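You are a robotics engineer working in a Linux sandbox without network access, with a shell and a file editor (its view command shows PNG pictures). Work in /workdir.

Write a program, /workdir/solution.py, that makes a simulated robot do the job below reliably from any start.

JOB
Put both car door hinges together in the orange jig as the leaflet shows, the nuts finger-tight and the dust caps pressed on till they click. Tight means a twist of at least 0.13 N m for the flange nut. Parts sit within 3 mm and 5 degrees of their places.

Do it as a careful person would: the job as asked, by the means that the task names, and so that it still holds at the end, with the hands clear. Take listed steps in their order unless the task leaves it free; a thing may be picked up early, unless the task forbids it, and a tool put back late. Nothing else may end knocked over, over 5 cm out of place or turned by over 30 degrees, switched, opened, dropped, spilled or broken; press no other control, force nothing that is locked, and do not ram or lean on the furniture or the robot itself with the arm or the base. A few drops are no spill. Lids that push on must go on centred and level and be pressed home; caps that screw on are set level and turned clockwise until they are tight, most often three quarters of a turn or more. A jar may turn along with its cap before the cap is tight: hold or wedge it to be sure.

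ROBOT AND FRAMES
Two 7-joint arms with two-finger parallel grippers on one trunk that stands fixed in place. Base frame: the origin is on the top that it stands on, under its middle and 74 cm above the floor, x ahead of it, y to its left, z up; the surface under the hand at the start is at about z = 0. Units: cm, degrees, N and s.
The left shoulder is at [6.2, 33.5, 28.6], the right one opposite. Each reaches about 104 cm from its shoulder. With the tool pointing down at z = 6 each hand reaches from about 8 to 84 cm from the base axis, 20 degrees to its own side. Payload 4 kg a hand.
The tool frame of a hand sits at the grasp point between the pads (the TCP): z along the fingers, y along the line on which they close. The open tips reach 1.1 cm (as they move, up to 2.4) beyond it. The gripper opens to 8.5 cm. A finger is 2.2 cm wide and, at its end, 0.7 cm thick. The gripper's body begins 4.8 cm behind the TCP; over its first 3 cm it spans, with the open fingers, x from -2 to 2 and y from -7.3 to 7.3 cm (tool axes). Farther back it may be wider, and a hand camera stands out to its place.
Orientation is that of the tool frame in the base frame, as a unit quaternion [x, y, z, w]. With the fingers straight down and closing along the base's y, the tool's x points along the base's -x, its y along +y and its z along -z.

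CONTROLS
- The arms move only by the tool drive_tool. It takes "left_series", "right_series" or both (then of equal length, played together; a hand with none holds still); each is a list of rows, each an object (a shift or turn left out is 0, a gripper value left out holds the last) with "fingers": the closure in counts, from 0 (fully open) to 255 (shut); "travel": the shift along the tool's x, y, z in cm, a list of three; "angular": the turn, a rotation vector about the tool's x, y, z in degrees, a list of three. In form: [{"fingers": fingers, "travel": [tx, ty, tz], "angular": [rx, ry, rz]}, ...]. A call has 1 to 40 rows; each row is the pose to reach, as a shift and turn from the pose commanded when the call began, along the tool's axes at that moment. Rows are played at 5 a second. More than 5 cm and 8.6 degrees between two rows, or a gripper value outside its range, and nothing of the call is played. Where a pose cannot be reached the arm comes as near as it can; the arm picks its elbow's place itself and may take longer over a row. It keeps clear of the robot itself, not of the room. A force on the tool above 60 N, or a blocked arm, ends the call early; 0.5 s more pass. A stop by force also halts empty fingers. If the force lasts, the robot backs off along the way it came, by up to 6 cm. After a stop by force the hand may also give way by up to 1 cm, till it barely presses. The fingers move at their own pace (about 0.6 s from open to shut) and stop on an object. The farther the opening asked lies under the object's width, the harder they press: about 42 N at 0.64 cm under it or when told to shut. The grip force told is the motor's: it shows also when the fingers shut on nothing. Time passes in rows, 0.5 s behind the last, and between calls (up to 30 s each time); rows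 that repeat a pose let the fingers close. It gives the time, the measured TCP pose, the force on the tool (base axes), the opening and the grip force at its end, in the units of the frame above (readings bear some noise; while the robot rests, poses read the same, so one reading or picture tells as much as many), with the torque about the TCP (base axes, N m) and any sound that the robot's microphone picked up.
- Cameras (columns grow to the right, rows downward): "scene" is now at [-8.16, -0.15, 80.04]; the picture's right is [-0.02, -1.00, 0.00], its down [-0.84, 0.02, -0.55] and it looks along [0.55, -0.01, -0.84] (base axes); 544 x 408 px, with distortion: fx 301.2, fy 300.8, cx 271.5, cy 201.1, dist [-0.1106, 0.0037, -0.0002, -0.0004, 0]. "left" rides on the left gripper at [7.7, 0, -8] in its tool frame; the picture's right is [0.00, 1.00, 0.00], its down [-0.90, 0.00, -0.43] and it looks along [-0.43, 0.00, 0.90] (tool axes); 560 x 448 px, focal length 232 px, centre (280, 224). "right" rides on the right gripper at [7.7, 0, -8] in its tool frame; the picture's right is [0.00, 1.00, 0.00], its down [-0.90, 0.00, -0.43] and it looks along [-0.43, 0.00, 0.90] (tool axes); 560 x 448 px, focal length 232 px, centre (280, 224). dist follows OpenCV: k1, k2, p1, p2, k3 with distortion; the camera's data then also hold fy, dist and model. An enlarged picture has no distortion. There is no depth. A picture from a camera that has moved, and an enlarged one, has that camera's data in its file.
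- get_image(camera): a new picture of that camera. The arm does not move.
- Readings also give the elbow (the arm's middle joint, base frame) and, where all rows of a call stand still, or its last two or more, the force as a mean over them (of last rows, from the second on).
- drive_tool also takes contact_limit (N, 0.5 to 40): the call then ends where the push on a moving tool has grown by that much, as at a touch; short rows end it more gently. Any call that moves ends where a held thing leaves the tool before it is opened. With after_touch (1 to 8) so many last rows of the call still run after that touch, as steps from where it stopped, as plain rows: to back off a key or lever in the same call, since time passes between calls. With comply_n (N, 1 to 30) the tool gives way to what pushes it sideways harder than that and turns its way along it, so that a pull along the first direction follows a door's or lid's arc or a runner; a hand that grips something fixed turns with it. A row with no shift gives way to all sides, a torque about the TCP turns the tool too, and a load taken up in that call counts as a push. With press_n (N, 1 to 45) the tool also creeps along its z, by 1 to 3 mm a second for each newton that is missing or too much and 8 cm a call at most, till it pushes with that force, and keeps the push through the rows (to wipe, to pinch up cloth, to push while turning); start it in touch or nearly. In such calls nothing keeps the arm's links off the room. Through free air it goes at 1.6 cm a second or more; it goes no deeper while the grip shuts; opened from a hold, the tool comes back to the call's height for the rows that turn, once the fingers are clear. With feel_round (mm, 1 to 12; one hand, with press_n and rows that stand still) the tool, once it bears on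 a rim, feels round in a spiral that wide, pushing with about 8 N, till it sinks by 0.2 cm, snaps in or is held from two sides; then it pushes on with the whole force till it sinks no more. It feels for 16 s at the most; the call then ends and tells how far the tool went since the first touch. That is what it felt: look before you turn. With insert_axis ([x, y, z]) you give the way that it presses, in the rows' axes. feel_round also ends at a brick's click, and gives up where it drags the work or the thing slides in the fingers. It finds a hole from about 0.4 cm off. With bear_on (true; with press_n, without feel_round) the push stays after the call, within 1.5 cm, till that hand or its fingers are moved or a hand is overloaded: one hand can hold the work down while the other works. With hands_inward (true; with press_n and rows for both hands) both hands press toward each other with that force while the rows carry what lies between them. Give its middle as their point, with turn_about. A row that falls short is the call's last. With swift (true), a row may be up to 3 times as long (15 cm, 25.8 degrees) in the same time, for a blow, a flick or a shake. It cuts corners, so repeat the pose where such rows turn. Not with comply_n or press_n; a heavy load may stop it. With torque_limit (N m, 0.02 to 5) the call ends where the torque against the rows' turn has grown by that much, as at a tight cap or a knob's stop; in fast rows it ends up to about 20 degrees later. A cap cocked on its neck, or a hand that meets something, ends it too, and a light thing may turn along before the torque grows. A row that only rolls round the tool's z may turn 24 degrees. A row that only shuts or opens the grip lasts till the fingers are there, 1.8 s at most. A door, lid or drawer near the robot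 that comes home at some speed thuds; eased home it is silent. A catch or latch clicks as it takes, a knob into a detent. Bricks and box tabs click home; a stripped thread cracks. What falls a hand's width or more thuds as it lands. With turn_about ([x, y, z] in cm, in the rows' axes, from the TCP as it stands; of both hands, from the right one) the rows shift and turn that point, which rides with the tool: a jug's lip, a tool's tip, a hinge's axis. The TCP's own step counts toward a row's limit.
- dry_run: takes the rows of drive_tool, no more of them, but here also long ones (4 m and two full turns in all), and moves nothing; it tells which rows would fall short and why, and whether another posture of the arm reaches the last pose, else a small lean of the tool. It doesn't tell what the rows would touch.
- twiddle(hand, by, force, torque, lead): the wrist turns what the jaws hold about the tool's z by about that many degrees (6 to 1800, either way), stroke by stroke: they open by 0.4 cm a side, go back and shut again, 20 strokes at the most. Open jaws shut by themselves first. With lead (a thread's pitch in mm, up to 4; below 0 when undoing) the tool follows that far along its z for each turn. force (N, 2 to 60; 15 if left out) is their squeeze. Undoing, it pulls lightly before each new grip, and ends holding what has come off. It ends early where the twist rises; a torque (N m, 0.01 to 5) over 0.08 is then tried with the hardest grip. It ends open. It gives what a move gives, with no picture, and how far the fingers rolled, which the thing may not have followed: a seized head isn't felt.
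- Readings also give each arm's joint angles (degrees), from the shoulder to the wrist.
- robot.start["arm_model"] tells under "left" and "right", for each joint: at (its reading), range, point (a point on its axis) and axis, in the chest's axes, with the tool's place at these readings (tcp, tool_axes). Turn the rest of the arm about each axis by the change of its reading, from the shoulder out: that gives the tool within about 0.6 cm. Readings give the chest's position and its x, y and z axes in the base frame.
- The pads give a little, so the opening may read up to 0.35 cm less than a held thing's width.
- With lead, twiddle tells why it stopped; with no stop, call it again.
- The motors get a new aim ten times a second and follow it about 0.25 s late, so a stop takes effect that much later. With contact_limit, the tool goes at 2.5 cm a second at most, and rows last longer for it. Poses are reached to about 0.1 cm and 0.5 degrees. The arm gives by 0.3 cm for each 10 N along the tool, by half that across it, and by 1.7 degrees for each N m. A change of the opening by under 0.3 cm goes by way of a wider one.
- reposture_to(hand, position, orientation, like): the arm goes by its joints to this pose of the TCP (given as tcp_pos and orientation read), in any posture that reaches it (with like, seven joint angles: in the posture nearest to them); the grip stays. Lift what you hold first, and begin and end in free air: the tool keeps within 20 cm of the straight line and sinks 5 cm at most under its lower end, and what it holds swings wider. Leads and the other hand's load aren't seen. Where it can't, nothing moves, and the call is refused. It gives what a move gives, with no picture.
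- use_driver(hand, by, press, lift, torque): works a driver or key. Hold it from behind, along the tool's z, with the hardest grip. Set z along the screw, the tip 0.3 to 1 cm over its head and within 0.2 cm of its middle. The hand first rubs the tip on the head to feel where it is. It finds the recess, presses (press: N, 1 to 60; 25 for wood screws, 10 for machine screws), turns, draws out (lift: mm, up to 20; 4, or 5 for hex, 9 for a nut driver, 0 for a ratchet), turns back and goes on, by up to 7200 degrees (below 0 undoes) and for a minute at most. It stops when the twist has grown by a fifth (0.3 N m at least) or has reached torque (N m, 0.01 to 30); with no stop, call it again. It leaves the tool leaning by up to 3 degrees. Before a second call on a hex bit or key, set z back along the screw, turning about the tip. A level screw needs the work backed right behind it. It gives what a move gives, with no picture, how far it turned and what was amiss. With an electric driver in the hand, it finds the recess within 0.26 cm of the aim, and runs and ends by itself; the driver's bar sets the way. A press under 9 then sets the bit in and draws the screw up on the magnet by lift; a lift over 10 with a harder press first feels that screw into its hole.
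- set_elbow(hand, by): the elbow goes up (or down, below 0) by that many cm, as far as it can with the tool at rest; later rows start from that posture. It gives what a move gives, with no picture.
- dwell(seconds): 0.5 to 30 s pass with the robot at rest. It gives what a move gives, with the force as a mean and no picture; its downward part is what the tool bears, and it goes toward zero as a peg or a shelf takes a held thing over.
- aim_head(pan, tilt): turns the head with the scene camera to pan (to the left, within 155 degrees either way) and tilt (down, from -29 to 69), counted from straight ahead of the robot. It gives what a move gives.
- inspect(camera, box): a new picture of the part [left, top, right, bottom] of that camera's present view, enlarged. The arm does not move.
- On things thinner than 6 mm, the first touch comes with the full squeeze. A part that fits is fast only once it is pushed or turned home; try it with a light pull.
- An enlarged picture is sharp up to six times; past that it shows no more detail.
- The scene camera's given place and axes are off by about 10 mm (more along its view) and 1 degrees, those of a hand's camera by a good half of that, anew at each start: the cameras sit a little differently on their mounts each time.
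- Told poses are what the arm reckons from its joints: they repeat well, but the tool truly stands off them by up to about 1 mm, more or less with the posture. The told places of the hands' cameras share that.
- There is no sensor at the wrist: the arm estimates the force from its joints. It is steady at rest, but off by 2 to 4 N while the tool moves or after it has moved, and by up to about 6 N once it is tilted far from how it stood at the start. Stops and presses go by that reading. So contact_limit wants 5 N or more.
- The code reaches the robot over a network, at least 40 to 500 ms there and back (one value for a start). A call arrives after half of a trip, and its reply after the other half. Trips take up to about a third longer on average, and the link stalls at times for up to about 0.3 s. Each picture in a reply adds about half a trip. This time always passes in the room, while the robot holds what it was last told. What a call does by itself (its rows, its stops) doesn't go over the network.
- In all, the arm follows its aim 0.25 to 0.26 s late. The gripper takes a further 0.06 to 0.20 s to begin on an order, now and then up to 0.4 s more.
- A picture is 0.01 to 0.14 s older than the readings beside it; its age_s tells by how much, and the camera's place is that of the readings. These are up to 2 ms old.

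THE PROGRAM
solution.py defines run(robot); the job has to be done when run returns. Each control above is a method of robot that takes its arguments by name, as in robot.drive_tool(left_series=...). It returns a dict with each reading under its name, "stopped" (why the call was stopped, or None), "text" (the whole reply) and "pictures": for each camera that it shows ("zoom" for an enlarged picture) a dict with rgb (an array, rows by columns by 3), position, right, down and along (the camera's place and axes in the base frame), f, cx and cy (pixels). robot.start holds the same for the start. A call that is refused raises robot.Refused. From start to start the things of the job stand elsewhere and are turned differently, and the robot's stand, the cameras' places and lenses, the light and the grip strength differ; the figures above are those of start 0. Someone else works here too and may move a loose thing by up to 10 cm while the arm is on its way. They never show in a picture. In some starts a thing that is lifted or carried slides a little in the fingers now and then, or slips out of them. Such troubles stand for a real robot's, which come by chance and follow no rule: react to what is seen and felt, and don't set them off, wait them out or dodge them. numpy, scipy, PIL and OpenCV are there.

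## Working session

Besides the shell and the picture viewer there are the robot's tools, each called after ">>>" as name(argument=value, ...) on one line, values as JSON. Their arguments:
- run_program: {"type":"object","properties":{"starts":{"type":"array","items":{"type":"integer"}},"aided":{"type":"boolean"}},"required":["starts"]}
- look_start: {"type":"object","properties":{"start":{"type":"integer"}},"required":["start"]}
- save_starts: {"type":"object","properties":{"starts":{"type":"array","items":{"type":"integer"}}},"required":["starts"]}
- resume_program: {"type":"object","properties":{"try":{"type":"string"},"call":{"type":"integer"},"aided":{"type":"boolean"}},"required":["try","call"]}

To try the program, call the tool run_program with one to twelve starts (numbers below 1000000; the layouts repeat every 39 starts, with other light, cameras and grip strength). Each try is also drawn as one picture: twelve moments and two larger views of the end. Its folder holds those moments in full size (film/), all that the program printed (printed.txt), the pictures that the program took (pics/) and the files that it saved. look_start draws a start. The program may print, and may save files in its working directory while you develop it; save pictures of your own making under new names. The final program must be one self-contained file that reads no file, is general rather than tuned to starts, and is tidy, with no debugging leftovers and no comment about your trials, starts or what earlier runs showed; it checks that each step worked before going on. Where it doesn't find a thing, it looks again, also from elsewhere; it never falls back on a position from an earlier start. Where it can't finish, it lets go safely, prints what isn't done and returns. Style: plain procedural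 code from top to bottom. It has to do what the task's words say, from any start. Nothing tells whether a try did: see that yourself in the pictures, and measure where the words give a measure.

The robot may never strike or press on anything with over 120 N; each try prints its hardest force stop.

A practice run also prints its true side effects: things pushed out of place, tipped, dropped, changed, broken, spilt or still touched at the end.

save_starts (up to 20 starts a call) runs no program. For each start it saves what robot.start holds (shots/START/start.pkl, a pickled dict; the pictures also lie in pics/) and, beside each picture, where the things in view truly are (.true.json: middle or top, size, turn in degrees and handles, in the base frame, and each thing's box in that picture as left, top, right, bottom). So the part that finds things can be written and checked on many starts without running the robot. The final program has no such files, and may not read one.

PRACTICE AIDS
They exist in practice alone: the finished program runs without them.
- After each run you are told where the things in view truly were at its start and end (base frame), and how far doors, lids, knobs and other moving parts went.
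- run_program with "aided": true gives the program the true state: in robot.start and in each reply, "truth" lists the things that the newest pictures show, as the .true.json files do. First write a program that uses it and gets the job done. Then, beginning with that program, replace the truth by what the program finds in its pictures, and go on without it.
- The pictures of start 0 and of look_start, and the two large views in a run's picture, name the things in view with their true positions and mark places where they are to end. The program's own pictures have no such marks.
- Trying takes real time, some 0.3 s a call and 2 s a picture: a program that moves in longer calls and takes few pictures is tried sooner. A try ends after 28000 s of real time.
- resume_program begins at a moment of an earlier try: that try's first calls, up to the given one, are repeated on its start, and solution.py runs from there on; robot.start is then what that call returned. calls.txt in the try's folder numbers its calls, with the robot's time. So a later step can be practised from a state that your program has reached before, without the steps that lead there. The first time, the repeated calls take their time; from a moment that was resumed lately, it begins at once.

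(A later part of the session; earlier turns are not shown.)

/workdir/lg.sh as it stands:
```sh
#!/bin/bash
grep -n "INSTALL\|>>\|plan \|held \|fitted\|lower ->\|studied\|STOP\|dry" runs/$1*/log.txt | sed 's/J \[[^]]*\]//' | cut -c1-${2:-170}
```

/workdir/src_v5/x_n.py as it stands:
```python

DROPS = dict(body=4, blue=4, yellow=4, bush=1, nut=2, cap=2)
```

```bash
cd /workdir; cat src/g_scan.py
```

```text
# ---------------------------------------------------------------- finding the loose parts

ROUND = ('bush', 'nut', 'cap')
LEAVES = ('body', 'blue', 'yellow')
STOCK = dict(board=2, body=2, blue=1, yellow=1, bush=4, nut=2, cap=2)
SHARP = 0.06


def loose(cell, kind=None):
    return [thing for thing in cell['things'] if thing['kind'] in STOCK and 'side' not in thing and kind in (None, thing['kind'])]


def missing(cell, kind):
    return sum(thing['kind'] == kind for thing in cell['things']) < STOCK[kind]


def middle(kind, pose):
    corners = FORMS[kind]['hull']
    return carry(pose, (corners.min(0) + corners.max(0)) / 2)


def levelled(kind, pose, over):
    """The pose with the same middle and heading that stands upright or, with over, on its head."""
    return shift(*middle(kind, pose)) @ turn(z=heading(pose)) @ turn(x=180 * over) @ shift(*-middle(kind, np.eye(4)))


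def near(things, point, reach):
    """Those of the things whose middles are within reach of the point, the nearest first."""
    ranked = sorted((norm(middle(thing['kind'], thing['pose']) - point), k) for k, thing in enumerate(things))
    return [things[k] for distance, k in ranked if distance < reach]


def screens(things, point):
    """The things that may hide something at this point, as outline wants them."""
    return [(FORMS[thing['kind']], thing['pose'], -0.02) for thing in things
            if norm(thing['pose'][:2, 3] - point[:2]) < dict(jig=20, leaflet=45, board=9, wall=0, post=0, base=0).get(thing['kind'], 10)]


def lay(view, kind, pose, things):
    """Slides a thing along the line of sight to where it rests on the table, a board or the jig."""
    centre = middle(kind, pose)
    corners = (carry(pose, FORMS[kind]['hull'])[::3] - centre) * [0.75, 0.75, 1]
    blocks = [planes for _, _, planes in columns([thing for thing in things if thing['kind'] in ('jig', 'board')]) if len(planes) < 20]
    for level in (0, 0.77, 1.02, 2.216, 3.52):
        place = on_level(view, project(view, centre), level - corners[:, 2].min())
        if all(((corners + place) @ planes[:, :3].T + planes[:, 3]).max(1).min() > -0.15 for planes in blocks):
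            break
    return shift(*place - centre) @ pose


def trim_solid(corners, heights):
    """The corners of the part of a convex solid where the heights of its corners are positive."""
    keep = heights > 0
    shares = (heights[keep, None] / (heights[keep, None] - heights[~keep]))[..., None]
    return np.r_[corners[keep], (corners[keep, None] * (1 - shares) + corners[~keep] * shares).reshape(-1, 3)]


def silhouettes(view, step, shapes, level):
    """Where in the picture, thinned by step, the parts above this level of some (shape, pose, margin in cm) show."""
    mask = np.zeros(view['warmth'][::step, ::step].shape, np.uint8)
    for form, pose, margin in shapes:
        for corners in form['corners']:
            corners = carry(pose, corners)
            local = carry(inv(view['pose']), trim_solid(corners, corners[:, 2] - level))
            local = trim_solid(local, local[:, 2] - 1)
            if len(local):
                rim = cv2.convexHull(np.round(pixels(view, local) / step).astype(np.int32))
                cv2.fillConvexPoly(mask, rim, 1)
                cv2.polylines(mask, [rim], True, 1, int(np.clip(2 * margin * view['f'] / local[:, 2].max() / step, 1, 99)))
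    return mask > 0


def overlooked(view, points):
    """Tells which points are near enough, and seen steeply enough, to make out what lies there."""
    sights = view['pose'][:3, 3] - points
    return norm(sights) < np.minimum(75, sights[..., 2] / 0.47)


def strays(cell, view):
    """Marks in the view where the table, a board or the jig should show, and where something else does.

    Gives the patches of the latter as (area, points at table height), the largest first."""
    step = max(2, int(0.15 / grain(view, shift(*on_level(view, view['centre'], 0)))))
    uv = np.stack(np.meshgrid(*(np.arange(0, size, step) for size in view['rgb'].shape[1::-1])), -1)
    colour = np.log(cv2.GaussianBlur(view['rgb'].astype(np.float32), (0, 0), step * 0.6)[::step, ::step] + 4)
    jig = cell['jig']['pose']
    surfaces = [(jig, 0, cell['table'] + [[4.5], [-4.5]], None), (jig, 1.03, [(-11.8, -1.7), (11.8, 7.5)], 9)]
    surfaces += [(jig, 2.22, [(x - 3.7, 1.85), (x + 3.7, 4.8)], 0.35) for x in (-4.96, 4.96)]
    surfaces += [(board['pose'], 0.78, [(-4.7, -4.8), (4.7, 5.0)], 0.3) for board in loose(cell, 'board')]
    blinds = [(FORMS[thing['kind']], thing['pose'], 1.5 if thing['kind'] in BERTH else 0.25) for thing in cell['things'] if thing['kind'] != 'wall']
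    blinds += [(form, pose, swell + 0.25) for form, pose, swell in view['covers']]
    bare, odd = np.zeros((2, *colour.shape[:2]), bool)
    for frame, level, (low, high), shading in surfaces:
        points = on_level(view, uv, level)
        local = carry(inv(frame), points)[..., :2]
        free = ((local > low) & (local < high)).all(-1) & overlooked(view, points)
        if level == 1.03:
            free &= (np.abs(local) > (4.8, 0.8)).any(-1) & (norm(np.abs(local) - (6.157, 0)) > 0.9)
        if free.any():
            free &= ~silhouettes(view, step, blinds, level)
        if shading is None:
            odd |= free & (np.abs(colour[..., 0] - colour[..., 2] - cell['tone'][view['hand']][0] - 0.05) > 0.17)
        elif free.any():
            change = colour - np.median(colour[free], axis=0)
            odd |= free & ((np.ptp(change, axis=-1) > 0.3) | (np.abs(change[..., 1]) > shading))
        bare |= free
    view['marks'] = step, bare, odd
    labels, count = ndimage.label(ndimage.binary_closing(ndimage.binary_opening(odd, np.ones((2, 2))), iterations=2))
    patches = [on_level(view, uv[labels == k + 1], 0) for k in range(count)]
    areas = [len(patch) * (step * grain(view, shift(*patch.mean(0)))) ** 2 for patch in patches]
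    return sorted([(area, patch) for area, patch in zip(areas, patches) if area > 0.35], key=lambda pair: -pair[0])


def fill(view, kind, pose):
    """How much of a thing's silhouette is marked as odd, less how much of its close surroundings is."""
    step, bare, odd = view['marks']
    inner = silhouettes(view, step, [(FORMS[kind], pose, 0)], -1)
    away = ndimage.distance_transform_edt(~inner) * step * grain(view, pose)
    inside, around = bare & inner, bare & (away > 0.25) & (away < 0.7)
    return (odd & inside).sum() / max(inside.sum(), 0.25 * inner.sum(), 1) - (odd & around).sum() / max(around.sum(), 1)


def vacated(view, thing, share=0.35):
    """Tells whether more than this share of a thing's silhouette is marked as bare."""
    step, bare, odd = view['marks']
    return (bare & ~odd)[silhouettes(view, step, [(FORMS[thing['kind']], thing['pose'], 0)], -1)].mean() > share


def colour_odds(cell, view, kind, pose):
    """How well the colour suits a kind: bushes are warmer than the table and the other parts cooler; caps are dark and nuts bright.

    A board is the likelier the more of its pegs show a bush."""
    if kind == 'board':
        rings = project(view, carry(pose, [[(u, v, 2.1) for u, v in circle(0.9, x, y)] for x, y in PEGS]))
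        return 1 + 0.5 * (np.median(sample(view['warmth'], rings), axis=1) > cell['tone'][view['hand']][0] + 0.1).sum()
    inner = project(view, carry(pose, np.concatenate([0.8 * corners + 0.2 * corners.mean(0) for corners in FORMS[kind]['corners']])))
    warmth = np.median(sample(view['warmth'], inner)) - cell['tone'][view['hand']][0]
    dark = np.percentile(sample(view['smooth'], inner)[..., 1], 80) < np.median(view['smooth'][::8, ::8, 1])
    suits = warmth > 0.1 if kind == 'bush' else warmth < -0.05
    return suits * (0.35 if kind == ('nut' if dark else 'cap') else 1.0)


def candidate(cell, view, kind, pose, doubt, odds=1.0, expected=False):
    """Fits a resting thing that may be doubt cm off; gives it with the evidence for it, which is 0 if it is not there."""
    form, fine, others = FORMS[kind], grain(view, pose), screens(cell['things'], pose[:3, 3])
    rock = 8 * aslant(pose)
    spread = doubt, doubt, 0, rock, rock, dict(nut=10, bush=0, cap=0).get(kind, 5) + rock
    pose = refit([view], form, pose, spread, np.geomspace(max(doubt / 2, fine), 0.7 * fine, 3), others)
    if rock:
        pose = refit([view], form, lay(view, kind, pose, cell['things']), np.divide(spread, 3), (fine, 0.7 * fine), others)
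    share, count = support(view, form, pose, others)
    full = 1.0 if expected else fill(view, kind, pose)
    odds *= (share > (0.48 if kind == 'cap' else 0.38) and full > 0.35) * colour_odds(cell, view, kind, pose)
    return dict(kind=kind, pose=pose, share=share, evidence=odds * full * (share - 0.25) * count * form['step'])


def followed(cell, view, thing):
    """A part that has been studied, as this view finds it; without evidence if it no longer fits."""
    form, others = FORMS[thing['kind']], screens(cell['things'], thing['pose'][:3, 3])
    pose = refit([view], form, thing['pose'], (0.06, 0.06, 0, 0, 0, 0), (0.1, 0.05, 0.03), others)
    return thing | dict(pose=pose, evidence=support(view, form, pose, others)[0] - 0.72 * thing['share'])


def quarter_turns(cell, view, pose):
    """Fits a board in each of the four ways in which its nearly square plate covers the same place."""
    return [candidate(cell, view, 'board', pose @ turn(z=angle), 0.4, 1 if angle else 1.05) for angle in range(0, 360, 90)]


def candidates(cell, view, kind, spot, reach, usual):
    """The best fits of a thing of this kind near a spot on the table, standing level or else (a round part) aslant."""
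    level = (0, 180) if kind in ROUND and grain(view, shift(*spot)) < SHARP else (0,)
    ranked = []
    for tilt in level if usual else (22, 45, 68, 90, 112, 135, 158):
        yaws = range(0, 360, 30) if kind in ROUND else range(0, 360, 10)
        if kind in ROUND and usual:
            yaws = (0, 15, 30, 45) if kind == 'nut' and tilt == 0 else (0,)
        centred = turn(x=tilt) @ shift(*-middle(kind, np.eye(4)))
        place = shift(*on_level(view, project(view, spot), -carry(centred, FORMS[kind]['hull'])[:, 2].min()))
        spins = (0, 20, 40) if kind == 'nut' and not usual else (0,)
        poses = [place @ turn(z=yaw) @ centred @ turn(z=spin) for yaw in yaws for spin in spins]
        ranked += hunt(view, FORMS[kind], poses, reach, 0.08 if kind in ROUND else 0.2)[:2]
    poses = [pose for _, pose in sorted(ranked, key=lambda pair: -pair[0])[:5]]
    if kind == 'board':
        return [fit for pose in poses for fit in quarter_turns(cell, view, pose)]
    return [candidate(cell, view, kind, lay(view, kind, pose, cell['things']), 0.3) for pose in poses]


def shown(cell, view, points, margin=3):
    """Tells which points lie in the picture and behind neither the robot, the leaflet nor a fitted part."""
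    seen = within(view, project(view, points), margin) & overlooked(view, points * [1, 1, 0])
    tall = [(FORMS[thing['kind']], thing['pose'], 0.3) for thing in cell['things'] if thing['kind'] == 'leaflet' or 'side' in thing]
    for form, place, swell in view['covers'] + tall:
        seen &= ~hidden(form, carry(inv(place), points), carry(inv(place), view['pose'][:3, 3]), swell)
    return seen


def in_sight(cell, view, kind, pose):
    corners = np.concatenate([corners[::max(1, len(corners) // 8)] for corners in FORMS[kind]['corners']])
    return shown(cell, view, carry(pose, corners)).mean() > 0.8


def clash(fit, thing):
    """Tells whether a fit takes the place of a part or cuts into it."""
    apart = norm(middle(fit['kind'], fit['pose']) - middle(thing['kind'], thing['pose']))
    if thing['kind'] not in ROUND + LEAVES or fit['kind'] == 'board' or apart > 8:
        return fit['kind'] == thing['kind'] and apart < 8
    points = carry(inv(thing['pose']) @ fit['pose'], FORMS[fit['kind']]['points'])
    depth = np.min([(points @ planes[:, :3].T + planes[:, 3]).max(1) for planes in FORMS[thing['kind']]['solids']], axis=0)
    return apart < 1.7 or (depth < -0.15).mean() > 0.03


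def admit(cell, view, fits):
    """Adds the best of the fits to the known things, unless it would take another thing's place."""
    fits = [fit for fit in fits if fit['evidence'] > 0 and in_sight(cell, view, fit['kind'], fit['pose'])
            and not any(clash(fit, thing) for thing in cell['things'])]
    cell['things'] += sorted(fits, key=lambda fit: fit['evidence'])[-1:]
    return bool(fits)


def without(things, *gone):
    return [thing for thing in things if not any(thing is other for other in gone)]


def scan(cell, view):
    """Brings the known things up to date with a view, and the list of spots where something unknown shows.

    A thing that is not made out again stays on the list until its place is seen bare or taken."""
    stale = [thing for thing in loose(cell) if in_sight(cell, view, thing['kind'], thing['pose'])]
    cell['things'] = without(cell['things'], *stale)
    strays(cell, view)
    for thing in stale:
        kind, pose = thing['kind'], thing['pose']
        if 'studied' in thing:
            admit(cell, view, [followed(cell, view, thing)])
        elif kind not in ROUND:
            fits = quarter_turns(cell, view, pose) if kind == 'board' else [candidate(cell, view, kind, pose, 0.4, 1, not vacated(view, thing, 0.7))]
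            admit(cell, view, [fit for fit in fits if fit['share'] > 0.48])
    unexplained = []
    while True:
        patches = strays(cell, view)
        pegs = [board['pose'] @ shift(x, y, 2.065) @ turn(x=over) for board in loose(cell, 'board') for (x, y), over in zip(PEGS, (0, 180))]
        found = False
        for peg in pegs:
            if all(norm(bush['pose'][:2, 3] - peg[:2, 3]) > 1 for bush in loose(cell, 'bush')) and in_sight(cell, view, 'bush', peg):
                ways = ((0, 1), (180, 0.7 * (grain(view, peg) < SHARP)))
                found |= admit(cell, view, [candidate(cell, view, 'bush', peg @ turn(x=over) @ shift(z=-0.515), 0.2, odds, True) for over, odds in ways])
        for area, patch in [] if found else patches:
            if all(norm(patch.mean(0) - spot) > 0.7 for spot, _ in unexplained):
                if explain(cell, view, area, patch):
                    break
                unexplained.append((patch.mean(0), area))
        else:
            if not found:
                break
    for thing in stale:
        if missing(cell, thing['kind']) and not any(clash(thing, other) for other in cell['things']):
            if vacated(view, thing):
                cell['lost'][thing['kind']] = thing['pose'][:3, 3]
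            else:
                cell['things'].append(thing)
    cell['unexplained'] = [spot for spot in cell['unexplained'] if not in_sight(cell, view, 'cap', shift(*spot))]
    cell['unexplained'] += [spot for spot, area in unexplained if area > 1.5]


def explain(cell, view, area, patch):
    """Tries the kinds of things on a patch, the large ones first, and tells whether one was found."""
    spot, size = (patch.min(0) + patch.max(0)) / 2, norm(np.ptp(patch, axis=0)) / 2
    for kinds, least, reach in ((('board',), 45, size - 5), (LEAVES, 6, size - 1), (ROUND, 0, size - 1)):
        if area > least:
            fits = [fit for kind in kinds for fit in candidates(cell, view, kind, spot, np.clip(reach, 1.7, 12), True)]
            sure = any(fit['evidence'] > 0 and fit['share'] > 0.68 for fit in fits)
            if kinds is ROUND and not sure and 1.5 < area < 50 and grain(view, shift(*spot)) < SHARP:
                fits += [fit for kind in kinds if missing(cell, kind)
                         for fit in candidates(cell, view, kind, spot, np.clip(reach, 1.2, 4), False)]
            for fit in fits:
                fit['evidence'] *= 0.75 if aslant(fit['pose']) else 1 if lean(fit['pose']) < 90 else 0.9
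            if admit(cell, view, [fit for fit in fits if fit['share'] > 0.5 or missing(cell, fit['kind'])]):
                return True
    return False


def lattice(reach, height, step):
    return np.stack(np.meshgrid(*(np.arange(-most, most + 0.01, step) for most in (reach, reach, height))), -1).reshape(-1, 3)


def sunk(cell, kind, pose):
    """How deep a part in this pose would stick in the table, the jig or a board."""
    points = carry(pose, FORMS[kind]['points'][::4])
    return -gaps(points[None], np.zeros(len(points)), [cell['jig'], *loose(cell, 'board')], 0)[0]


def tumbled(cell, views, kind, spot):
    """The best fit to several views of a part that may lie anyhow, on the table or on other things, near a spot."""
    form, others, centre = FORMS[kind], screens(cell['things'], spot), np.array([*spot[:2], 3.9])
    for view in views:
        strays(cell, view)
        view['known'] = [(carry(pose, points), normals) for other, pose, _ in others for points, normals in [outline(view, other, pose)]]
        view['robot'] = silhouettes(view, 2, [(other, pose, 0.2) for other, pose, _ in view['covers']], -1)
    coarse = 0.12 if kind in ROUND else 0.3
    spins = dict(bush=[0], cap=[0], nut=[0, 20, 40]).get(kind, range(0, 360, 15))
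    poses = [shift(*centre) @ turn(z=137.5 * k) @ turn(y=np.degrees(np.arccos(1 - (k + 0.5) / 60))) @ turn(z=spin) @ shift(*-middle(kind, np.eye(4)))
             for k in range(120) for spin in spins]
    ranked = hunt_in_space(views, form, poses, centre, lattice(4.5, 3.6, coarse), coarse)
    for count, angle, fine in ((50, 8, coarse / 1.5), (16, 5, coarse / 2.1), (8, 2.5, coarse / 3)):
        lifted = [shift(z=max(0, sunk(cell, kind, pose) - 1.5 * fine)) @ pose for _, pose in ranked[:count]]
        starts = [(middle(kind, pose), pose) for pose in lifted]
        ranked = sorted((hunt_in_space(views, form, [shift(*at) @ turn(*rock) @ shift(*-at) @ pose for rock in lattice(angle, angle, angle)],
                                       at, lattice(4 * fine, 4 * fine, fine), fine)[0] for at, pose in starts), key=lambda pair: -pair[0])
    fits = []
    for _, pose in ranked[:6]:
        pose = refit(views, form, pose, (0.3, 0.3, 0.3, 5, 5, 5), (coarse / 2, coarse / 4, 0.045, 0.03), others)
        if min(lean(pose), 180 - lean(pose)) < (10 if kind in ROUND else 6):
            pose = refit(views, form, levelled(kind, pose, lean(pose) > 90), (0.1, 0.1, 0.1, 0, 0, 2), (0.045, 0.03), others)
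        share, full, odds = np.mean([(support(view, form, pose, others)[0], fill(view, kind, pose), colour_odds(cell, view, kind, pose))
                                     for view in views], axis=0)
        if sunk(cell, kind, pose) < 0.35 and not any(clash(dict(kind=kind, pose=pose), thing) for thing in cell['things']):
            fits.append(dict(kind=kind, pose=pose, share=share, evidence=share + 0.2 * full + 0.2 * odds - 0.66, studied=True))
    return max(fits, key=lambda fit: fit['evidence'], default=dict(evidence=0))


def study(cell, kind, spot):
    """Looks closely at a spot from three sides; gives the part of this kind that is found there, or None."""
    cell['things'] = without(cell['things'], *(thing for thing in near(loose(cell), spot, 6) if thing.get('share', 1) < 0.5 and 'studied' not in thing))
    point, views = np.array([*spot[:2], 2]), []
    for _ in range(3):
        hand = aim_at(cell, point, 22, cell['hands'], shun=[view['pose'][:3, 3] for view in views])
        if hand:
            views.append(snap(cell, hand, point, 24))
    fit = tumbled(cell, views, kind, spot) if len(views) > 1 else dict(evidence=0)
    if fit['evidence'] <= 0:
        return None
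    cell['things'].append(fit)
    cell['unexplained'] = [other for other in cell['unexplained'] if norm(other - middle(kind, fit['pose'])) > 6]
    return fit


def search(cell, kinds, centre, spread):
    """Looks over the table, first within about spread cm of the centre, until all things of these kinds are known."""
    grid = np.stack(np.meshgrid(*(np.arange(low + 4, high - 4, 3.0) for low, high in cell['table'].T), 0), -1).reshape(-1, 3)
    spots = carry(cell['jig']['pose'], grid)
    tall = [thing for thing in cell['things'] if thing['kind'] in BERTH]
    for _, _, planes in columns(tall):
        spots = spots[(spots @ planes[:, :3].T + planes[:, 3]).max(1) > 0]
    spots = spots[np.min([norm(spots - shoulder(hand)) for hand in cell['hands']], axis=0) < 100]
    doubt = np.exp(-(norm(spots - centre) / spread) ** 2) + 0.03 * np.exp(-(norm(spots - cell['jig']['pose'][:3, 3]) / 45) ** 2)
    fields = np.exp(-(norm(spots[:, None] - spots) / 17) ** 4)
    eyes, tried = [], []
    for _ in range(18):
        if not any(missing(cell, kind) for kind in kinds):
            return
        here = tool(cell, cell['working'] or cell['hands'][0])[:3, 3]
        worth = fields @ doubt / (1 + norm(spots - here) / 100)
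        odd = [spot for spot in cell['unexplained'] if all(norm(spot - other) > 3 for other in tried)]
        if odd and worth.max() < 12:
            point, distance, span = min(odd, key=lambda spot: norm(spot - centre)), 22, 26
            tried.append(point)
        else:
            point, distance, span = spots[worth.argmax()], 45, 60
            doubt *= 1 - 0.4 * fields[worth.argmax()]
        hand = aim_at(cell, point, distance, cell['hands'], shun=eyes)
        if hand:
            view = snap(cell, hand, point, span)
            scan(cell, view)
            eyes.append(view['pose'][:3, 3])
            doubt[shown(cell, view, spots, 30)] *= 0.1
            if distance < 30 and len(kinds) == 1 and missing(cell, *kinds) and any(norm(spot - point) < 5 for spot in cell['unexplained']):
                study(cell, *kinds, point)
```

```bash
cd /workdir; ls runs | tail -8; cat src/x_dev.py src/x_drop.py src/x_n.py; ./lg.sh 028_start280 200 | tail -70
```

```text
027_start275
027_start276
027_start277
027_start278
028_start280
028_start281
028_start284
028_start286


# ======== development wrapper
import pickle, time, os, builtins, traceback
cv2.setNumThreads(1)
_LOG = None; _T0 = time.time(); _V = []; _S = {}
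def log(*a):
    global _LOG
    _LOG = _LOG or open('log.txt', 'w')
    builtins.print(f"{time.time()-_T0:4.0f} {_S.get('clock',0):5.1f}", *a, file=_LOG, flush=True)
def print(*a):
    log('>>', *a)
    if not str(a[0]).startswith('      '): builtins.print(f"{_S.get('clock',0):.0f}", *a)
def _r(x, n=2): return np.round(np.asarray(x, float), n).tolist()
def _pose(P): return f"{_r(P[:3,3])} h{heading(P):.0f} l{lean(P):.0f}"
def _state(cell): return {k: v for k, v in cell.items() if k != 'robot'} | dict(told={k: x for k, x in cell['told'].items() if k not in ('pictures',)})
def _wrap(name, after=None, before=None):
    f = globals()[name]
    def g(*a, **k):
        if before: before(*a, **k)
        r = f(*a, **k)
        if after: after(r, *a, **k)
        return r
    globals()[name] = g
def _snapped(view, cell, hand, point, span):
    n = len(_V); _V.append(1)
    strip = lambda t: {k: x for k, x in t.items() if k in ('kind', 'pose', 'side')}
    held = cell['held'] and (cell['held'] | dict(part=strip(cell['held']['part'])))
    pickle.dump(dict(view={k: view[k] for k in ('rgb', 'pose', 'told', 'f', 'centre', 'hand')}, told={k: x for k, x in cell['told'].items() if k not in ('pictures', 'truth', 'text')},
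                     things=[strip(t) for t in cell['things']], held=held, tone=cell['tone'], table=cell['table'], truth=_S.get('truth'), hands=cell.get('hands'),
                     caller=traceback.extract_stack()[-3].name), open(f'v{n:03d}.pkl', 'wb'))
    log(f'VIEW {n} call {_S["n"]}', traceback.extract_stack()[-3].name, hand, span)
_wrap('snap', _snapped)
_wrap('scan', lambda r, cell, view: log('  scan:', ' '.join(f"{t['kind']}{t.get('share',0):.2f}" for t in loose(cell)), 'odd', _r(cell['unexplained'], 0)))
def _job(r, cell, part, *a):
    if r: log('  plan', part['kind'], _pose(part['pose']), r['hand'], f"cost {r['cost']:.1f} w{r['width']} g{r['gap']} tilt {180-lean(r['grasp']):.0f}/{180-lean(r['place']):.0f}", 'direct' in r)
_wrap('plan_fit', _job); _wrap('plan_hop', _job)
def _held0(cell, view): _S['hold'] = cell['held']['hold']; _S['trim'] = cell['trim'][view['hand']]
def _held1(r, cell, view):
    a, b = _S['hold'], cell['held']['hold']; k = cell['held']['part']['kind']; log('  held', 'NOFIT' if a is b else '', _r(middle(k, b) - middle(k, a)), _r(rotvec(b @ inv(a)), 1), 'trim', _r((inv(_S['trim']) @ cell['trim'][view['hand']])[0, 3]))
_wrap('sight_held', _held1, _held0)
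def _pin(r, cell, view, side, *a):
    if fitted(cell, side): q = inv(cell['jig']['pose'] @ shift(side * PIN[0], PIN[1])) @ fitted(cell, side)[0]['pose']; log('  pin', _r(q[:2, 3]), round(heading(q), 1))
_wrap('sight_pin', _pin)
_wrap('lower', lambda r, cell, hand, pose, *a: log('  lower ->', round(r, 2), _r((tool(cell, hand) - pose)[:2, 3])))
_wrap('sight_fitted', lambda p, cell, view, kind, goal: log('  fitted', kind, None if p is None else f"{_r((inv(goal) @ p)[:3, 3])} lean {lean(inv(goal) @ p):.1f} s {support(view, FORMS[kind], p, screens(cell['things'], goal[:3, 3]))[0]:.2f}"))
def _inst(cell, kind, side, place):
    log('INSTALL', kind, side, 'call', _S['n']); pickle.dump(_state(cell), open(f"cell{_S['n']:04d}.pkl", 'wb'))
_wrap('install', None, _inst)
def _studied(r, cell, views, kind, spot):
    tr = [(t['centre'], t['tilt']) for t in _S.get('truth') or [] if dict(body='body', blue='blue', yellow='yellow', bush='bush', nut='nut', cap='cap')[kind] in t['name'] and norm(np.subtract(t['centre'], spot)[:2]) < 9]
    log('  studied', kind, _r(spot, 1), 'none' if 'pose' not in r else f"{_r(middle(kind, r['pose']))} l{lean(r['pose']):.0f} s {r['share']:.2f} e {r['evidence']:.2f}", 'truth', tr)
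_wrap('tumbled', _studied)
_wrap('plan_shove', lambda r, cell, part: log('  plan shove', part['kind'], _pose(part['pose']), r[0], r[0] and f"tilt {180-lean(r[1][1]):.0f} tip {_r(carry(r[1][1], (0, 0, fingertip(0))), 1)} way {_r((r[1][2]-r[1][1])[:3, 3], 1)}"))
_run = run
def run(robot):
    _S['n'] = 0
    class R:
        start = robot.start; Refused = robot.Refused
        def __getattr__(s, n):
            def f(**k):
                _S['n'] += 1
                r = getattr(robot, n)(**k)
                if 'truth' in r and n in ('inspect', 'get_image'): _S['truth'] = r['truth']
                if n == 'dry_run':
                    if 'fall short' in r['text']: log('   dry', r['text'][:300])
                elif 'left_tcp_pos' in r and n != 'aim_head':
                    _S['clock'] = r['clock']
                    h = k.get('hand') or ('left' if 'left_series' in k else 'right')
                    opt = {a: b for a, b in k.items() if not a.endswith('series') and a not in ('hand', 'position', 'orientation', 'like')}
                    extra = [l for l in r['text'].split('\n') if 'joints allow' not in l and not l.startswith(('left_', 'right_', 'chest', 'head pan', 'clock', 'truth', 'stopped')) and l.strip()]
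                    log(f"{n[:5]} {h[0]} {len(k.get(h+'_series',[]))}", opt or '', r[h + '_tcp_pos'], 'F', _r(r[h + '_force'], 0), 'g', r[h + '_finger_gap'], 'J', [round(x) for x in r[h + '_joint angles']],
                        'STOP ' + r['stopped'].split('; the commanded')[0] if r['stopped'] else '', ' | '.join(extra)[:400])
                return r
            return f
    try: _run(R())
    except Exception:
        print(traceback.format_exc()[-1500:])
    builtins.print('end', _S.get('clock'), f'real {time.time()-_T0:.0f}')


# ======== practice drops
_D = dict(left=0, rng=None)
_travel0, _install0 = travel, install
def install(cell, kind, side, place):
    if _D['rng'] is None:
        _D['rng'] = np.random.default_rng(int(abs(cell['jig']['pose'][0, 3]) * 1000))
    _D['left'] = DROPS.get(kind, 0)
    return _install0(cell, kind, side, place)
def travel(cell, hand, goal, **options):
    job = cell['held']
    if job and 'direct' in job and _D['left'] > 0 and traceback.extract_stack()[-2].name == 'insert':
        _D['left'] -= 1
        rng = _D['rng']
        spot = carry(cell['jig']['pose'], (rng.uniform(-12, 12), rng.uniform(-4, 10), 0))
        aim = goal.copy(); aim[:2, 3] = spot[:2]; aim = shift(z=0) @ aim @ turn(z=rng.uniform(-40, 40))
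        aim[2, 3] = max(aim[2, 3], 10.5)
        way = route(hand, tool(cell, hand), aim, load(job), cell['things'])
        if way and in_reach(cell, hand, way):
            steps = steps_along(tool(cell, hand), way, 4.7, 8.2)
            if len(steps) > 6:
                glide(cell, hand, steps[:-5], rest=0); steps = steps[-5:]
            base = tool(cell, hand); steps = steps_along(base, steps, 4.5, 8)
            k = len(steps) - rng.integers(0, 3)
            rows = [row(base, p) | (dict(fingers=counts(job['gap'])) if i >= k else {}) for i, p in enumerate(steps + [steps[-1]] * 4)]
            command(cell, 'drive_tool', **{hand + '_series': rows})
            cell['aim'][hand] = tool(cell, hand)[:3, 3]
            rise(cell, hand, 2); grip(cell, hand, 0)
            raise RuntimeError(f"DROP {job['part']['kind']} at jig {carry(inv(cell['jig']['pose']), spot)[:2].round()}")
    return _travel0(cell, hand, goal, **options)

DROPS = dict(bush=1, nut=3, cap=3)
1956:5725 4431.2    dry right hand would fall short: row 2, 3, 4, 5, 6, 7, 8, 9, 10, 11, 12, 13, 14, 15, 16, 17, 18, 19, 20 (row 2: the arm would meet the other arm; short by 3.2 cm and 5.0 degrees; n
1957:5726 4431.2    dry right hand would fall short: row 2, 3, 4, 5, 6, 7, 8, 9, 10, 11, 12, 13, 14, 15, 16, 17, 18, 19, 20, 21 (row 2: the arm would meet the other arm; short by 2.9 cm and 6.0 degree
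1958:5727 4431.2    dry right hand would fall short: row 2, 3, 4, 5, 6, 7, 8, 9, 10, 11, 12, 13, 14, 15, 16, 17, 18 (row 2: the arm would meet the other arm; short by 2.6 cm and 4.0 degrees; no clear 
1959:5728 4431.2    dry right hand would fall short: row 2, 3, 4, 5, 6, 7, 8, 9, 10, 11, 12, 13, 14, 15, 16, 17, 18 (row 2: the arm would meet the other arm; short by 2.5 cm and 3.0 degrees; no clear 
1960:5729 4431.2    dry right hand would fall short: row 2, 3, 4, 5, 6, 7, 8, 9, 10, 11, 12, 13, 14, 15, 16, 17, 18, 19, 20, 21 (row 2: the arm would meet the other arm; short by 2.1 cm and 5.0 degree
1961:5730 4431.2    dry right hand would fall short: row 2, 3, 4, 5 (row 2: the arm would meet the other arm; short by 3.1 cm and 7.0 degrees; no clear posture reaches the last pose from here; it does
1962:5731 4431.2    dry right hand would fall short: row 2, 3, 4, 5, 6, 7, 8, 9, 10, 11, 12, 13, 14, 15, 16, 17, 18 (row 2: the arm would meet the other arm; short by 2.9 cm and 5.0 degrees; no clear 
1963:5732 4431.2    dry right hand would fall short: row 2, 3, 4, 5, 6, 7, 8, 9, 10, 11, 12, 13, 14, 15, 16, 17, 18, 19 (row 2: the arm would meet the other arm; short by 3.5 cm and 3.0 degrees; no cl
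1964:5733 4431.2    dry right hand would fall short: row 2, 3, 4, 5, 6, 7, 8, 9, 10, 11, 12, 13, 14, 15, 16, 17, 18, 19, 20 (row 2: the arm would meet the other arm; short by 3.4 cm and 3.0 degrees; n
1965:5734 4431.2    dry right hand would fall short: row 2, 3, 4, 5, 6, 7, 8, 9, 10, 11, 12, 13, 14, 15, 16, 17, 18, 19, 20 (row 2: the arm would meet the other arm; short by 3.5 cm and 4.0 degrees; n
1966:5735 4431.2    dry right hand would fall short: row 2, 3, 4, 5, 6, 7, 8, 9, 10, 11, 12, 13, 14, 15, 16, 17, 18, 19, 20, 21 (row 2: the arm would meet the other arm; short by 2.1 cm and 4.0 degree
1967:5737 4431.2    dry right hand would fall short: row 2, 3, 4, 5, 6, 7, 8, 9, 10, 11, 12, 13, 14, 15, 16, 17, 18, 19 (row 2: the arm would meet the other arm; short by 3.2 cm and 3.0 degrees; no cl
1968:5738 4431.2    dry right hand would fall short: row 2, 3, 4, 5, 6, 7, 8, 9, 10, 11, 12, 13, 14, 15, 16, 17, 18, 19, 20 (row 2: the arm would meet the other arm; short by 2.9 cm and 4.0 degrees; n
1969:5739 4431.2    dry right hand would fall short: row 2, 3, 4, 5, 6, 7, 8, 9, 10, 11, 12, 13, 14, 15, 16, 17, 18, 19 (row 2: the arm would meet the other arm; short by 3.2 cm and 2.0 degrees; no cl
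1970:5740 4431.2    dry right hand would fall short: row 2, 3, 4, 5 (row 2: the arm would meet the other arm; short by 3.1 cm and 7.0 degrees; no clear posture reaches the last pose from here; it does
1971:5741 4431.2    dry right hand would fall short: row 2, 3, 4, 5, 6, 7, 8, 9, 10, 11, 12, 13, 14, 15, 16, 17, 18, 19, 20 (row 2: the arm would meet the other arm; short by 3.0 cm and 5.0 degrees; n
1972:5742 4431.2    dry right hand would fall short: row 2, 3, 4, 5, 6, 7, 8, 9, 10, 11, 12, 13, 14, 15, 16, 17, 18, 19, 20, 21 (row 2: the arm would meet the other arm; short by 2.7 cm and 6.0 degree
1973:5744 4431.2    dry right hand would fall short: row 2, 3, 4, 5, 6, 7, 8, 9, 10, 11, 12, 13, 14, 15, 16, 17, 18, 19 (row 2: the arm would meet the other arm; short by 3.2 cm and 3.0 degrees; no cl
1974:5745 4431.2    dry right hand would fall short: row 2, 3, 4, 5, 6, 7, 8, 9, 10, 11, 12, 13, 14, 15, 16, 17, 18, 19, 20, 21 (row 2: the arm would meet the other arm; short by 2.8 cm and 6.0 degree
1975:5747 4431.2    dry right hand would fall short: row 2, 3, 4, 5, 6, 7, 8, 9, 10, 11, 12, 13, 14, 15, 16, 17, 18, 19, 20, 21, 22, 23, 24, 25 (row 2: the arm would meet the other arm; short by 2.3 c
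1976:5748 4431.2    dry right hand would fall short: row 13, 14, 15, 16, 17 (row 13: the arm would meet the other arm; short by 3.7 cm and 6.0 degrees; no clear posture reaches the last pose from here
1977:5748 4431.2    dry right hand would fall short: row 11, 12, 13, 14, 15, 16, 17 (row 11: the arm would meet the other arm; short by 0.3 cm and 1.0 degrees; no clear posture reaches the last pose f
1978:5749 4431.2    dry right hand would fall short: row 21, 22, 23, 24, 25 (row 21: the arm would meet the other arm; short by 0.8 cm and 3.0 degrees; no clear posture reaches the last pose from here
1979:5749 4431.2    dry right hand would fall short: row 2, 3, 4, 5 (row 2: the arm would meet the other arm; short by 3.1 cm and 7.0 degrees; no clear posture reaches the last pose from here; it does
1980:5750 4431.2    dry right hand would fall short: row 19, 20, 21 (row 19: the arm would meet the other arm; short by 1.8 cm and 5.0 degrees; no clear posture reaches the last pose from here)
1981:5750 4431.2    dry right hand would fall short: row 2, 24, 25, 26 (row 2: the arm would meet the other arm; short by 0.8 cm and 3.0 degrees; no clear posture reaches the last pose from here)
1982:5751 4431.2    dry right hand would fall short: row 13, 14, 15, 16, 17, 18, 19, 20, 21 (row 13: the arm would meet the other arm; short by 0.9 cm and 2.0 degrees; no clear posture reaches the las
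1983:5751 4431.2    dry right hand would fall short: row 2, 4 (row 2: the arm would meet the other arm; short by 1.1 cm and 3.0 degrees; another posture of the arm reaches the last pose)
1984:5752 4431.2    dry right hand would fall short: row 15, 16, 17, 18, 19, 20, 21, 22, 23, 24, 25 (row 15: the arm would meet the other arm; short by 1.2 cm and 3.0 degrees; no clear posture reaches
1985:5754 4431.2    dry right hand would fall short: row 2, 3, 4, 5, 6, 7, 8, 9, 10, 11, 12, 13, 14, 15, 16, 17, 18, 19, 20, 21, 22 (row 2: the arm would meet the other arm; short by 3.2 cm and 6.0 de
1986:5756 4431.2    dry right hand would fall short: row 2, 3, 4, 5, 6, 7, 8, 9, 10, 11, 12, 13, 14, 15, 16, 17, 18, 19, 20, 21, 22, 23, 24, 25 (row 2: the arm would meet the other arm; short by 2.8 c
1987:5757 4431.2    dry right hand would fall short: row 2, 3, 4, 5, 6, 7, 8, 9, 10, 11, 12, 13, 14, 15, 16, 17, 18, 19, 20, 21, 22 (row 2: the arm would meet the other arm; short by 3.2 cm and 5.0 de
1988:5758 4431.2    dry right hand would fall short: row 2, 3, 4, 5 (row 2: the arm would meet the other arm; short by 3.1 cm and 7.0 degrees; no clear posture reaches the last pose from here; it does
1989:5759 4431.2    dry right hand would fall short: row 2, 3, 4, 5, 6, 7, 8, 9, 10, 11, 12, 13, 14, 15, 16, 17, 18, 19, 20, 21, 22 (row 2: the arm would meet the other arm; short by 3.2 cm and 4.0 de
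1990:5761 4431.2    dry right hand would fall short: row 2, 3, 4, 5, 6, 7, 8, 9, 10, 11, 12, 13, 14, 15, 16, 17, 18, 19, 20, 21, 22, 23, 24, 25, 26, 27, 28, 29 (row 2: the arm would meet the other arm
1991:5762 4431.2    dry right hand would fall short: row 2, 3, 4, 5, 6, 7, 8, 9, 10, 11, 12, 13, 14, 15, 16, 17, 18, 19, 20, 21, 22 (row 2: the arm would meet the other arm; short by 3.2 cm and 2.0 de
1992:5764 4431.2    dry right hand would fall short: row 2, 3, 4, 5, 6, 7, 8, 9, 10, 11, 12, 13, 14, 15, 16, 17, 18, 19, 20, 21, 22 (row 2: the arm would meet the other arm; short by 3.1 cm and 3.0 de
1993:5765 4431.2    dry right hand would fall short: row 2, 3, 4, 5, 6, 7, 8, 9, 10, 11, 12, 13, 14, 15, 16, 17, 18, 19, 20 (row 2: the arm would meet the other arm; short by 2.3 cm and 3.0 degrees; n
1994:5766 4431.2    dry right hand would fall short: row 2, 3, 4, 5, 6, 7, 8, 9, 10, 11, 12, 13, 14, 15, 16, 17, 18, 19 (row 2: the arm would meet the other arm; short by 3.2 cm and 2.0 degrees; no cl
1995:5768 4431.2    dry right hand would fall short: row 2, 3, 4, 5, 6, 7, 8, 9, 10, 11, 12, 13, 14, 15, 16, 17, 18, 19 (row 2: the arm would meet the other arm; short by 3.2 cm and 3.0 degrees; no cl
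1996:5769 4431.2    dry right hand would fall short: row 2, 3, 4, 5, 6, 7, 8, 9, 10, 11, 12, 13, 14, 15, 16, 17, 18, 19, 20 (row 2: the arm would meet the other arm; short by 3.1 cm and 6.0 degrees; n
1997:5769 4431.2    dry right hand would fall short: row 2, 3, 4, 5 (row 2: the arm would meet the other arm; short by 3.1 cm and 7.0 degrees; no clear posture reaches the last pose from here; it does
1998:5771 4431.2    dry right hand would fall short: row 2, 3, 4, 5, 6, 7, 8, 9, 10, 11, 12, 13, 14, 15, 16, 17, 18, 19 (row 2: the arm would meet the other arm; short by 3.2 cm and 4.0 degrees; no cl
1999:5772 4431.2    dry right hand would fall short: row 2, 3, 4, 5, 6, 7, 8, 9, 10, 11, 12, 13, 14, 15, 16, 17, 18, 19 (row 2: the arm would meet the other arm; short by 3.1 cm and 3.0 degrees; no cl
2000:5773 4431.2    dry right hand would fall short: row 2, 3, 4, 5, 6, 7, 8, 9, 10, 11, 12, 13, 14, 15, 16, 17, 18, 19, 20, 21 (row 2: the arm would meet the other arm; short by 2.8 cm and 6.0 degree
2001:5775 4431.2    dry right hand would fall short: row 2, 3, 4, 5, 6, 7, 8, 9, 10, 11, 12, 13, 14, 15, 16, 17 (row 2: the arm would meet the other arm; short by 3.2 cm and 6.0 degrees; no clear post
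2002:5776 4431.2    dry right hand would fall short: row 2, 3, 4, 5, 6, 7, 8, 9, 10, 11, 12, 13, 14, 15, 16, 17, 18, 19 (row 2: the arm would meet the other arm; short by 3.1 cm and 4.0 degrees; no cl
2003:5777 4431.2    dry right hand would fall short: row 2, 3, 4, 5, 6, 7, 8, 9, 10, 11, 12, 13, 14, 15, 16, 17, 18 (row 2: the arm would meet the other arm; short by 2.4 cm and 4.0 degrees; no clear 
2004:5778 4431.2    dry right hand would fall short: row 2, 3, 4, 5, 6, 7, 8, 9, 10, 11, 12, 13, 14, 15, 16, 17, 18 (row 2: the arm would meet the other arm; short by 2.2 cm and 3.0 degrees; no clear 
2005:5779 4431.2    dry right hand would fall short: row 2, 3, 4, 5, 6, 7, 8, 9, 10, 11, 12, 13, 14, 15, 16, 17 (row 2: the arm would meet the other arm; short by 2.6 cm and 5.0 degrees; no clear post
2006:5779 4431.2    dry right hand would fall short: row 2, 3, 4, 5 (row 2: the arm would meet the other arm; short by 3.1 cm and 7.0 degrees; no clear posture reaches the last pose from here; it does
2007:5781 4431.2    dry right hand would fall short: row 2, 3, 4, 5, 6, 7, 8, 9, 10, 11, 12, 13, 14, 15, 16, 17, 18, 19, 20, 21 (row 2: the arm would meet the other arm; short by 1.9 cm and 4.0 degree
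2008:5782 4431.2    dry right hand would fall short: row 2, 3, 4, 5, 6, 7, 8, 9, 10, 11, 12, 13, 14, 15, 16, 17, 18, 19 (row 2: the arm would meet the other arm; short by 3.4 cm and 3.0 degrees; no cl
2009:5783 4431.2    dry right hand would fall short: row 2, 3, 4, 5, 6, 7, 8, 9, 10, 11, 12, 13, 14, 15, 16, 17, 18, 19 (row 2: the arm would meet the other arm; short by 3.4 cm and 3.0 degrees; no cl
2010:5785 4431.2    dry right hand would fall short: row 2, 3, 4, 5, 6, 7, 8, 9, 10, 11, 12, 13, 14, 15, 16, 17, 18, 19 (row 2: the arm would meet the other arm; short by 3.4 cm and 4.0 degrees; no cl
2011:5786 4431.2    dry right hand would fall short: row 2, 3, 4, 5, 6, 7, 8, 9, 10, 11, 12, 13, 14, 15, 16, 17, 18, 19 (row 2: the arm would meet the other arm; short by 3.4 cm and 3.0 degrees; no cl
2012:5787 4431.2    dry right hand would fall short: row 2, 3, 4, 5, 6, 7, 8, 9, 10, 11, 12, 13, 14, 15, 16, 17, 18, 19, 20, 21 (row 2: the arm would meet the other arm; short by 3.0 cm and 5.0 degree
2013:5787 4431.2    dry right hand would fall short: row 2, 3, 4, 5 (row 2: the arm would meet the other arm; short by 3.1 cm and 7.0 degrees; no clear posture reaches the last pose from here; it does
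2014:5788 4431.2    dry left hand would fall short: row 1 (row 1: the arm would meet the other arm; short by 1.3 cm and 0.0 degrees; another posture of the arm reaches the last pose)
2015:5789 4431.2    dry left hand would fall short: row 1 (row 1: the arm would meet the other arm; short by 1.3 cm and 0.0 degrees; another posture of the arm reaches the last pose)
2016:5789 4431.2    dry left hand would fall short: row 1 (row 1: the arm would meet the other arm; short by 1.3 cm and 0.0 degrees; another posture of the arm reaches the last pose)
2018:5792 4451.9    dry right hand would fall short: row 2, 3, 4, 5, 6, 7, 8, 9, 10, 11, 12, 13, 14, 15, 16, 17, 18, 19, 20, 21 (row 2: the arm would meet the other arm; short by 3.4 cm and 4.0 degree
2019:5792 4451.9    dry right hand would fall short: row 2, 3, 4, 5 (row 2: the arm would meet the other arm; short by 3.3 cm and 7.0 degrees; another posture of the arm reaches the last pose)
2023:5801 4461.0   plan cap [37.09, -35.04, -0.0] h0 l0 right cost 24.2 w2.49 g3.39 tilt 0/0 True
2037:5838 4486.1   studied cap [37.1, -34.9, 0.8] [37.11, -34.95, 0.85] l0 s 0.80 e 0.51 truth [([37.2, -34.9, 0.8], 0)]
2038:5838 4486.1   plan cap [37.11, -34.95, 0.02] h-72 l0 right cost 22.5 w2.49 g3.39 tilt 0/0 True
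2044:5852 4497.7   plan cap [37.11, -34.93, 0.02] h-72 l0 right cost 22.1 w2.49 g3.39 tilt 0/0 True
2047:5858 4505.9   lower -> -0.01 [0.03, 0.01]
2054:5873 4517.8 >> Trying anew: DROP cap at jig [-3.  4.].
2056:5874 4519.2 >> Stopped: the cap could not be fitted. Not done: left dust cap, right dust cap
```

```bash
cd /workdir; awk '$2>=4225 && $2<=4300' runs/028_start280/log.txt | cut -c1-260 | head -60
```

```text
5472 4241.8 twidd l 0 {'by': 1800, 'force': 15, 'torque': 0.2, 'lead': 1.5} [28.85, -4.85, 8.16] F [-1.0, 1.0, 3.0] g 2.6 J [40, 39, -29, 104, 25, 44, 40] STOP the twist at the wrist rose to the torque asked for fingers rolled: 245.0 | strokes: 4
5474 4242.7 drive l 1  [28.85, -4.85, 8.16] F [-1.0, 1.0, 3.0] g 2.6 J [40, 39, -29, 104, 25, 44, 40]  
5476 4243.9 drive l 2  [28.89, -4.96, 12.19] F [0.0, 1.0, 0.0] g 2.6 J [38, 35, -31, 101, 22, 50, 42]  
5480 4249.4 drive l 22  [28.88, -5.15, 16.33] F [-1.0, -0.0, 0.0] g 8.53 J [61, 27, 4, 99, -2, 54, -71]  
5481 4249.4 VIEW 402 call 1619 confirm left 14
5481 4249.4   pin [-0.07, -0.05] 0.4
5481 4249.4   fitted nut [-0.0, 0.01, 0.01] lean 0.2 s 0.70
5481 4249.4 INSTALL cap -1 call 1619
5481 4249.4   plan cap [37.24, 18.2, -0.0] h0 l0 left cost 1.1 w2.49 g3.39 tilt 0/0 True
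5484 4253.4 drive l 10  [37.23, 18.27, 10.84] F [0.0, 0.0, 2.0] g 8.53 J [29, 22, 5, 122, -3, 35, -37]  
5485 4253.4 VIEW 403 call 1622 look_again left 60
5486 4253.4   scan: board0.75 cap0.77 board0.64 cap0.86 odd [[1.0, -7.0, 0.0]]
5488 4253.4 VIEW 404 call 1623 look_again left 18
5489 4253.4   scan: board0.75 cap0.77 board0.64 cap0.77 odd [[1.0, -7.0, 0.0]]
5489 4253.4   plan cap [37.3, 18.2, -0.0] h0 l0 left cost 0.9 w2.49 g3.39 tilt 0/0 True
5491 4258.2 drive l 6  [37.3, 18.21, 7.35] F [0.0, 1.0, 2.0] g 3.4 J [31, 28, 8, 124, -8, 29, -47]  
5493 4262.0 drive l 15 {'contact_limit': 8} [37.31, 18.18, 2.83] F [-0.0, -1.0, 3.0] g 3.4 J [30, 34, 6, 125, -10, 21, -46]  
5493 4262.0   lower -> -0.03 [0.01, -0.02]
5494 4263.4 drive l 1  [37.33, 18.18, 2.85] F [-0.0, -0.0, 2.0] g 2.48 J [29, 34, 5, 126, -10, 20, -45]  
5496 4264.6 drive l 2  [37.31, 18.18, 6.92] F [0.0, 0.0, 0.0] g 2.48 J [31, 28, 8, 124, -8, 28, -47]  
5499 4266.7 drive l 5  [35.98, 14.12, 9.39] F [0.0, 2.0, 1.0] g 2.48 J [32, 25, 0, 121, 1, 33, -29]  
5502 4269.5 drive l 9  [33.91, 10.19, 11.88] F [-1.0, 1.0, 1.0] g 3.4 J [31, 24, -11, 118, 6, 39, -9]  
5503 4270.9 drive l 3  [33.9, 10.22, 13.89] F [-1.0, 0.0, 0.0] g 3.4 J [30, 21, -11, 117, 6, 43, -8]  
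5505 4272.3 drive l 1  [33.89, 10.22, 13.87] F [-1.0, 0.0, 0.0] g 0.0 J [30, 21, -11, 117, 6, 43, -8]  
5505 4272.3 >> Trying anew: DROP cap at jig [-10.   9.].
5506 4273.6 drive l 1  [33.89, 10.22, 13.87] F [-1.0, 0.0, 0.0] g 3.4 J [30, 21, -11, 117, 6, 43, -8]  
5508 4275.9 drive l 6  [28.69, 5.09, 16.54] F [0.0, -0.0, 0.0] g 8.53 J [44, 18, -8, 114, 3, 48, -39]  
5509 4275.9 VIEW 405 call 1637 confirm left 14
5509 4275.9   pin [-0.19, -0.03] 0.3
5510 4275.9   fitted cap None
5513 4280.0 drive l 9  [24.44, 8.38, 35.22] F [-0.0, 1.0, 1.0] g 8.53 J [54, -6, -12, 105, 13, 74, -68]  
5514 4280.0 VIEW 406 call 1640 search left 60
5515 4280.0   scan: board0.75 cap0.77 board0.57 cap0.66 odd [[1.0, -7.0, 0.0]]
5515 4280.0   plan cap [39.61, 3.88, 0.0] h-0 l0 left cost 0.7 w2.49 g3.39 tilt 0/0 True
5519 4285.1 drive l 12  [39.61, 3.9, 10.86] F [1.0, 1.0, 2.0] g 8.53 J [42, 32, 1, 104, -1, 44, -100]  
5520 4285.1 VIEW 407 call 1643 look_again left 60
5521 4285.1   scan: board0.75 cap0.77 board0.57 cap0.69 odd [[1.0, -7.0, 0.0]]
5523 4285.1 VIEW 408 call 1644 look_again left 18
5524 4285.1   scan: board0.75 cap0.77 board0.57 cap0.67 odd [[1.0, -7.0, 0.0]]
5529 4285.1   plan cap [39.53, 3.74, 1.65] h-0 l180 left cost 24.2 w2.49 g3.39 tilt 50/40 False
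5535 4296.4 drive l 10  [40.27, 4.88, 10.55] F [-1.0, -0.0, 0.0] g 8.53 J [-7, 50, -25, 102, -35, 54, -46]  
5536 4296.4 VIEW 409 call 1647 look_again left 60
5537 4296.4   scan: board0.75 cap0.77 board0.57 cap0.61 odd [[1.0, -7.0, 0.0]]
5539 4296.4 VIEW 410 call 1648 look_again left 18
5540 4296.4   scan: board0.75 cap0.77 board0.57 cap0.63 odd [[1.0, -7.0, 0.0]]
5546 4296.4   plan cap [39.47, 3.7, 1.65] h-0 l180 left cost 23.5 w2.49 g3.39 tilt 50/40 False
```

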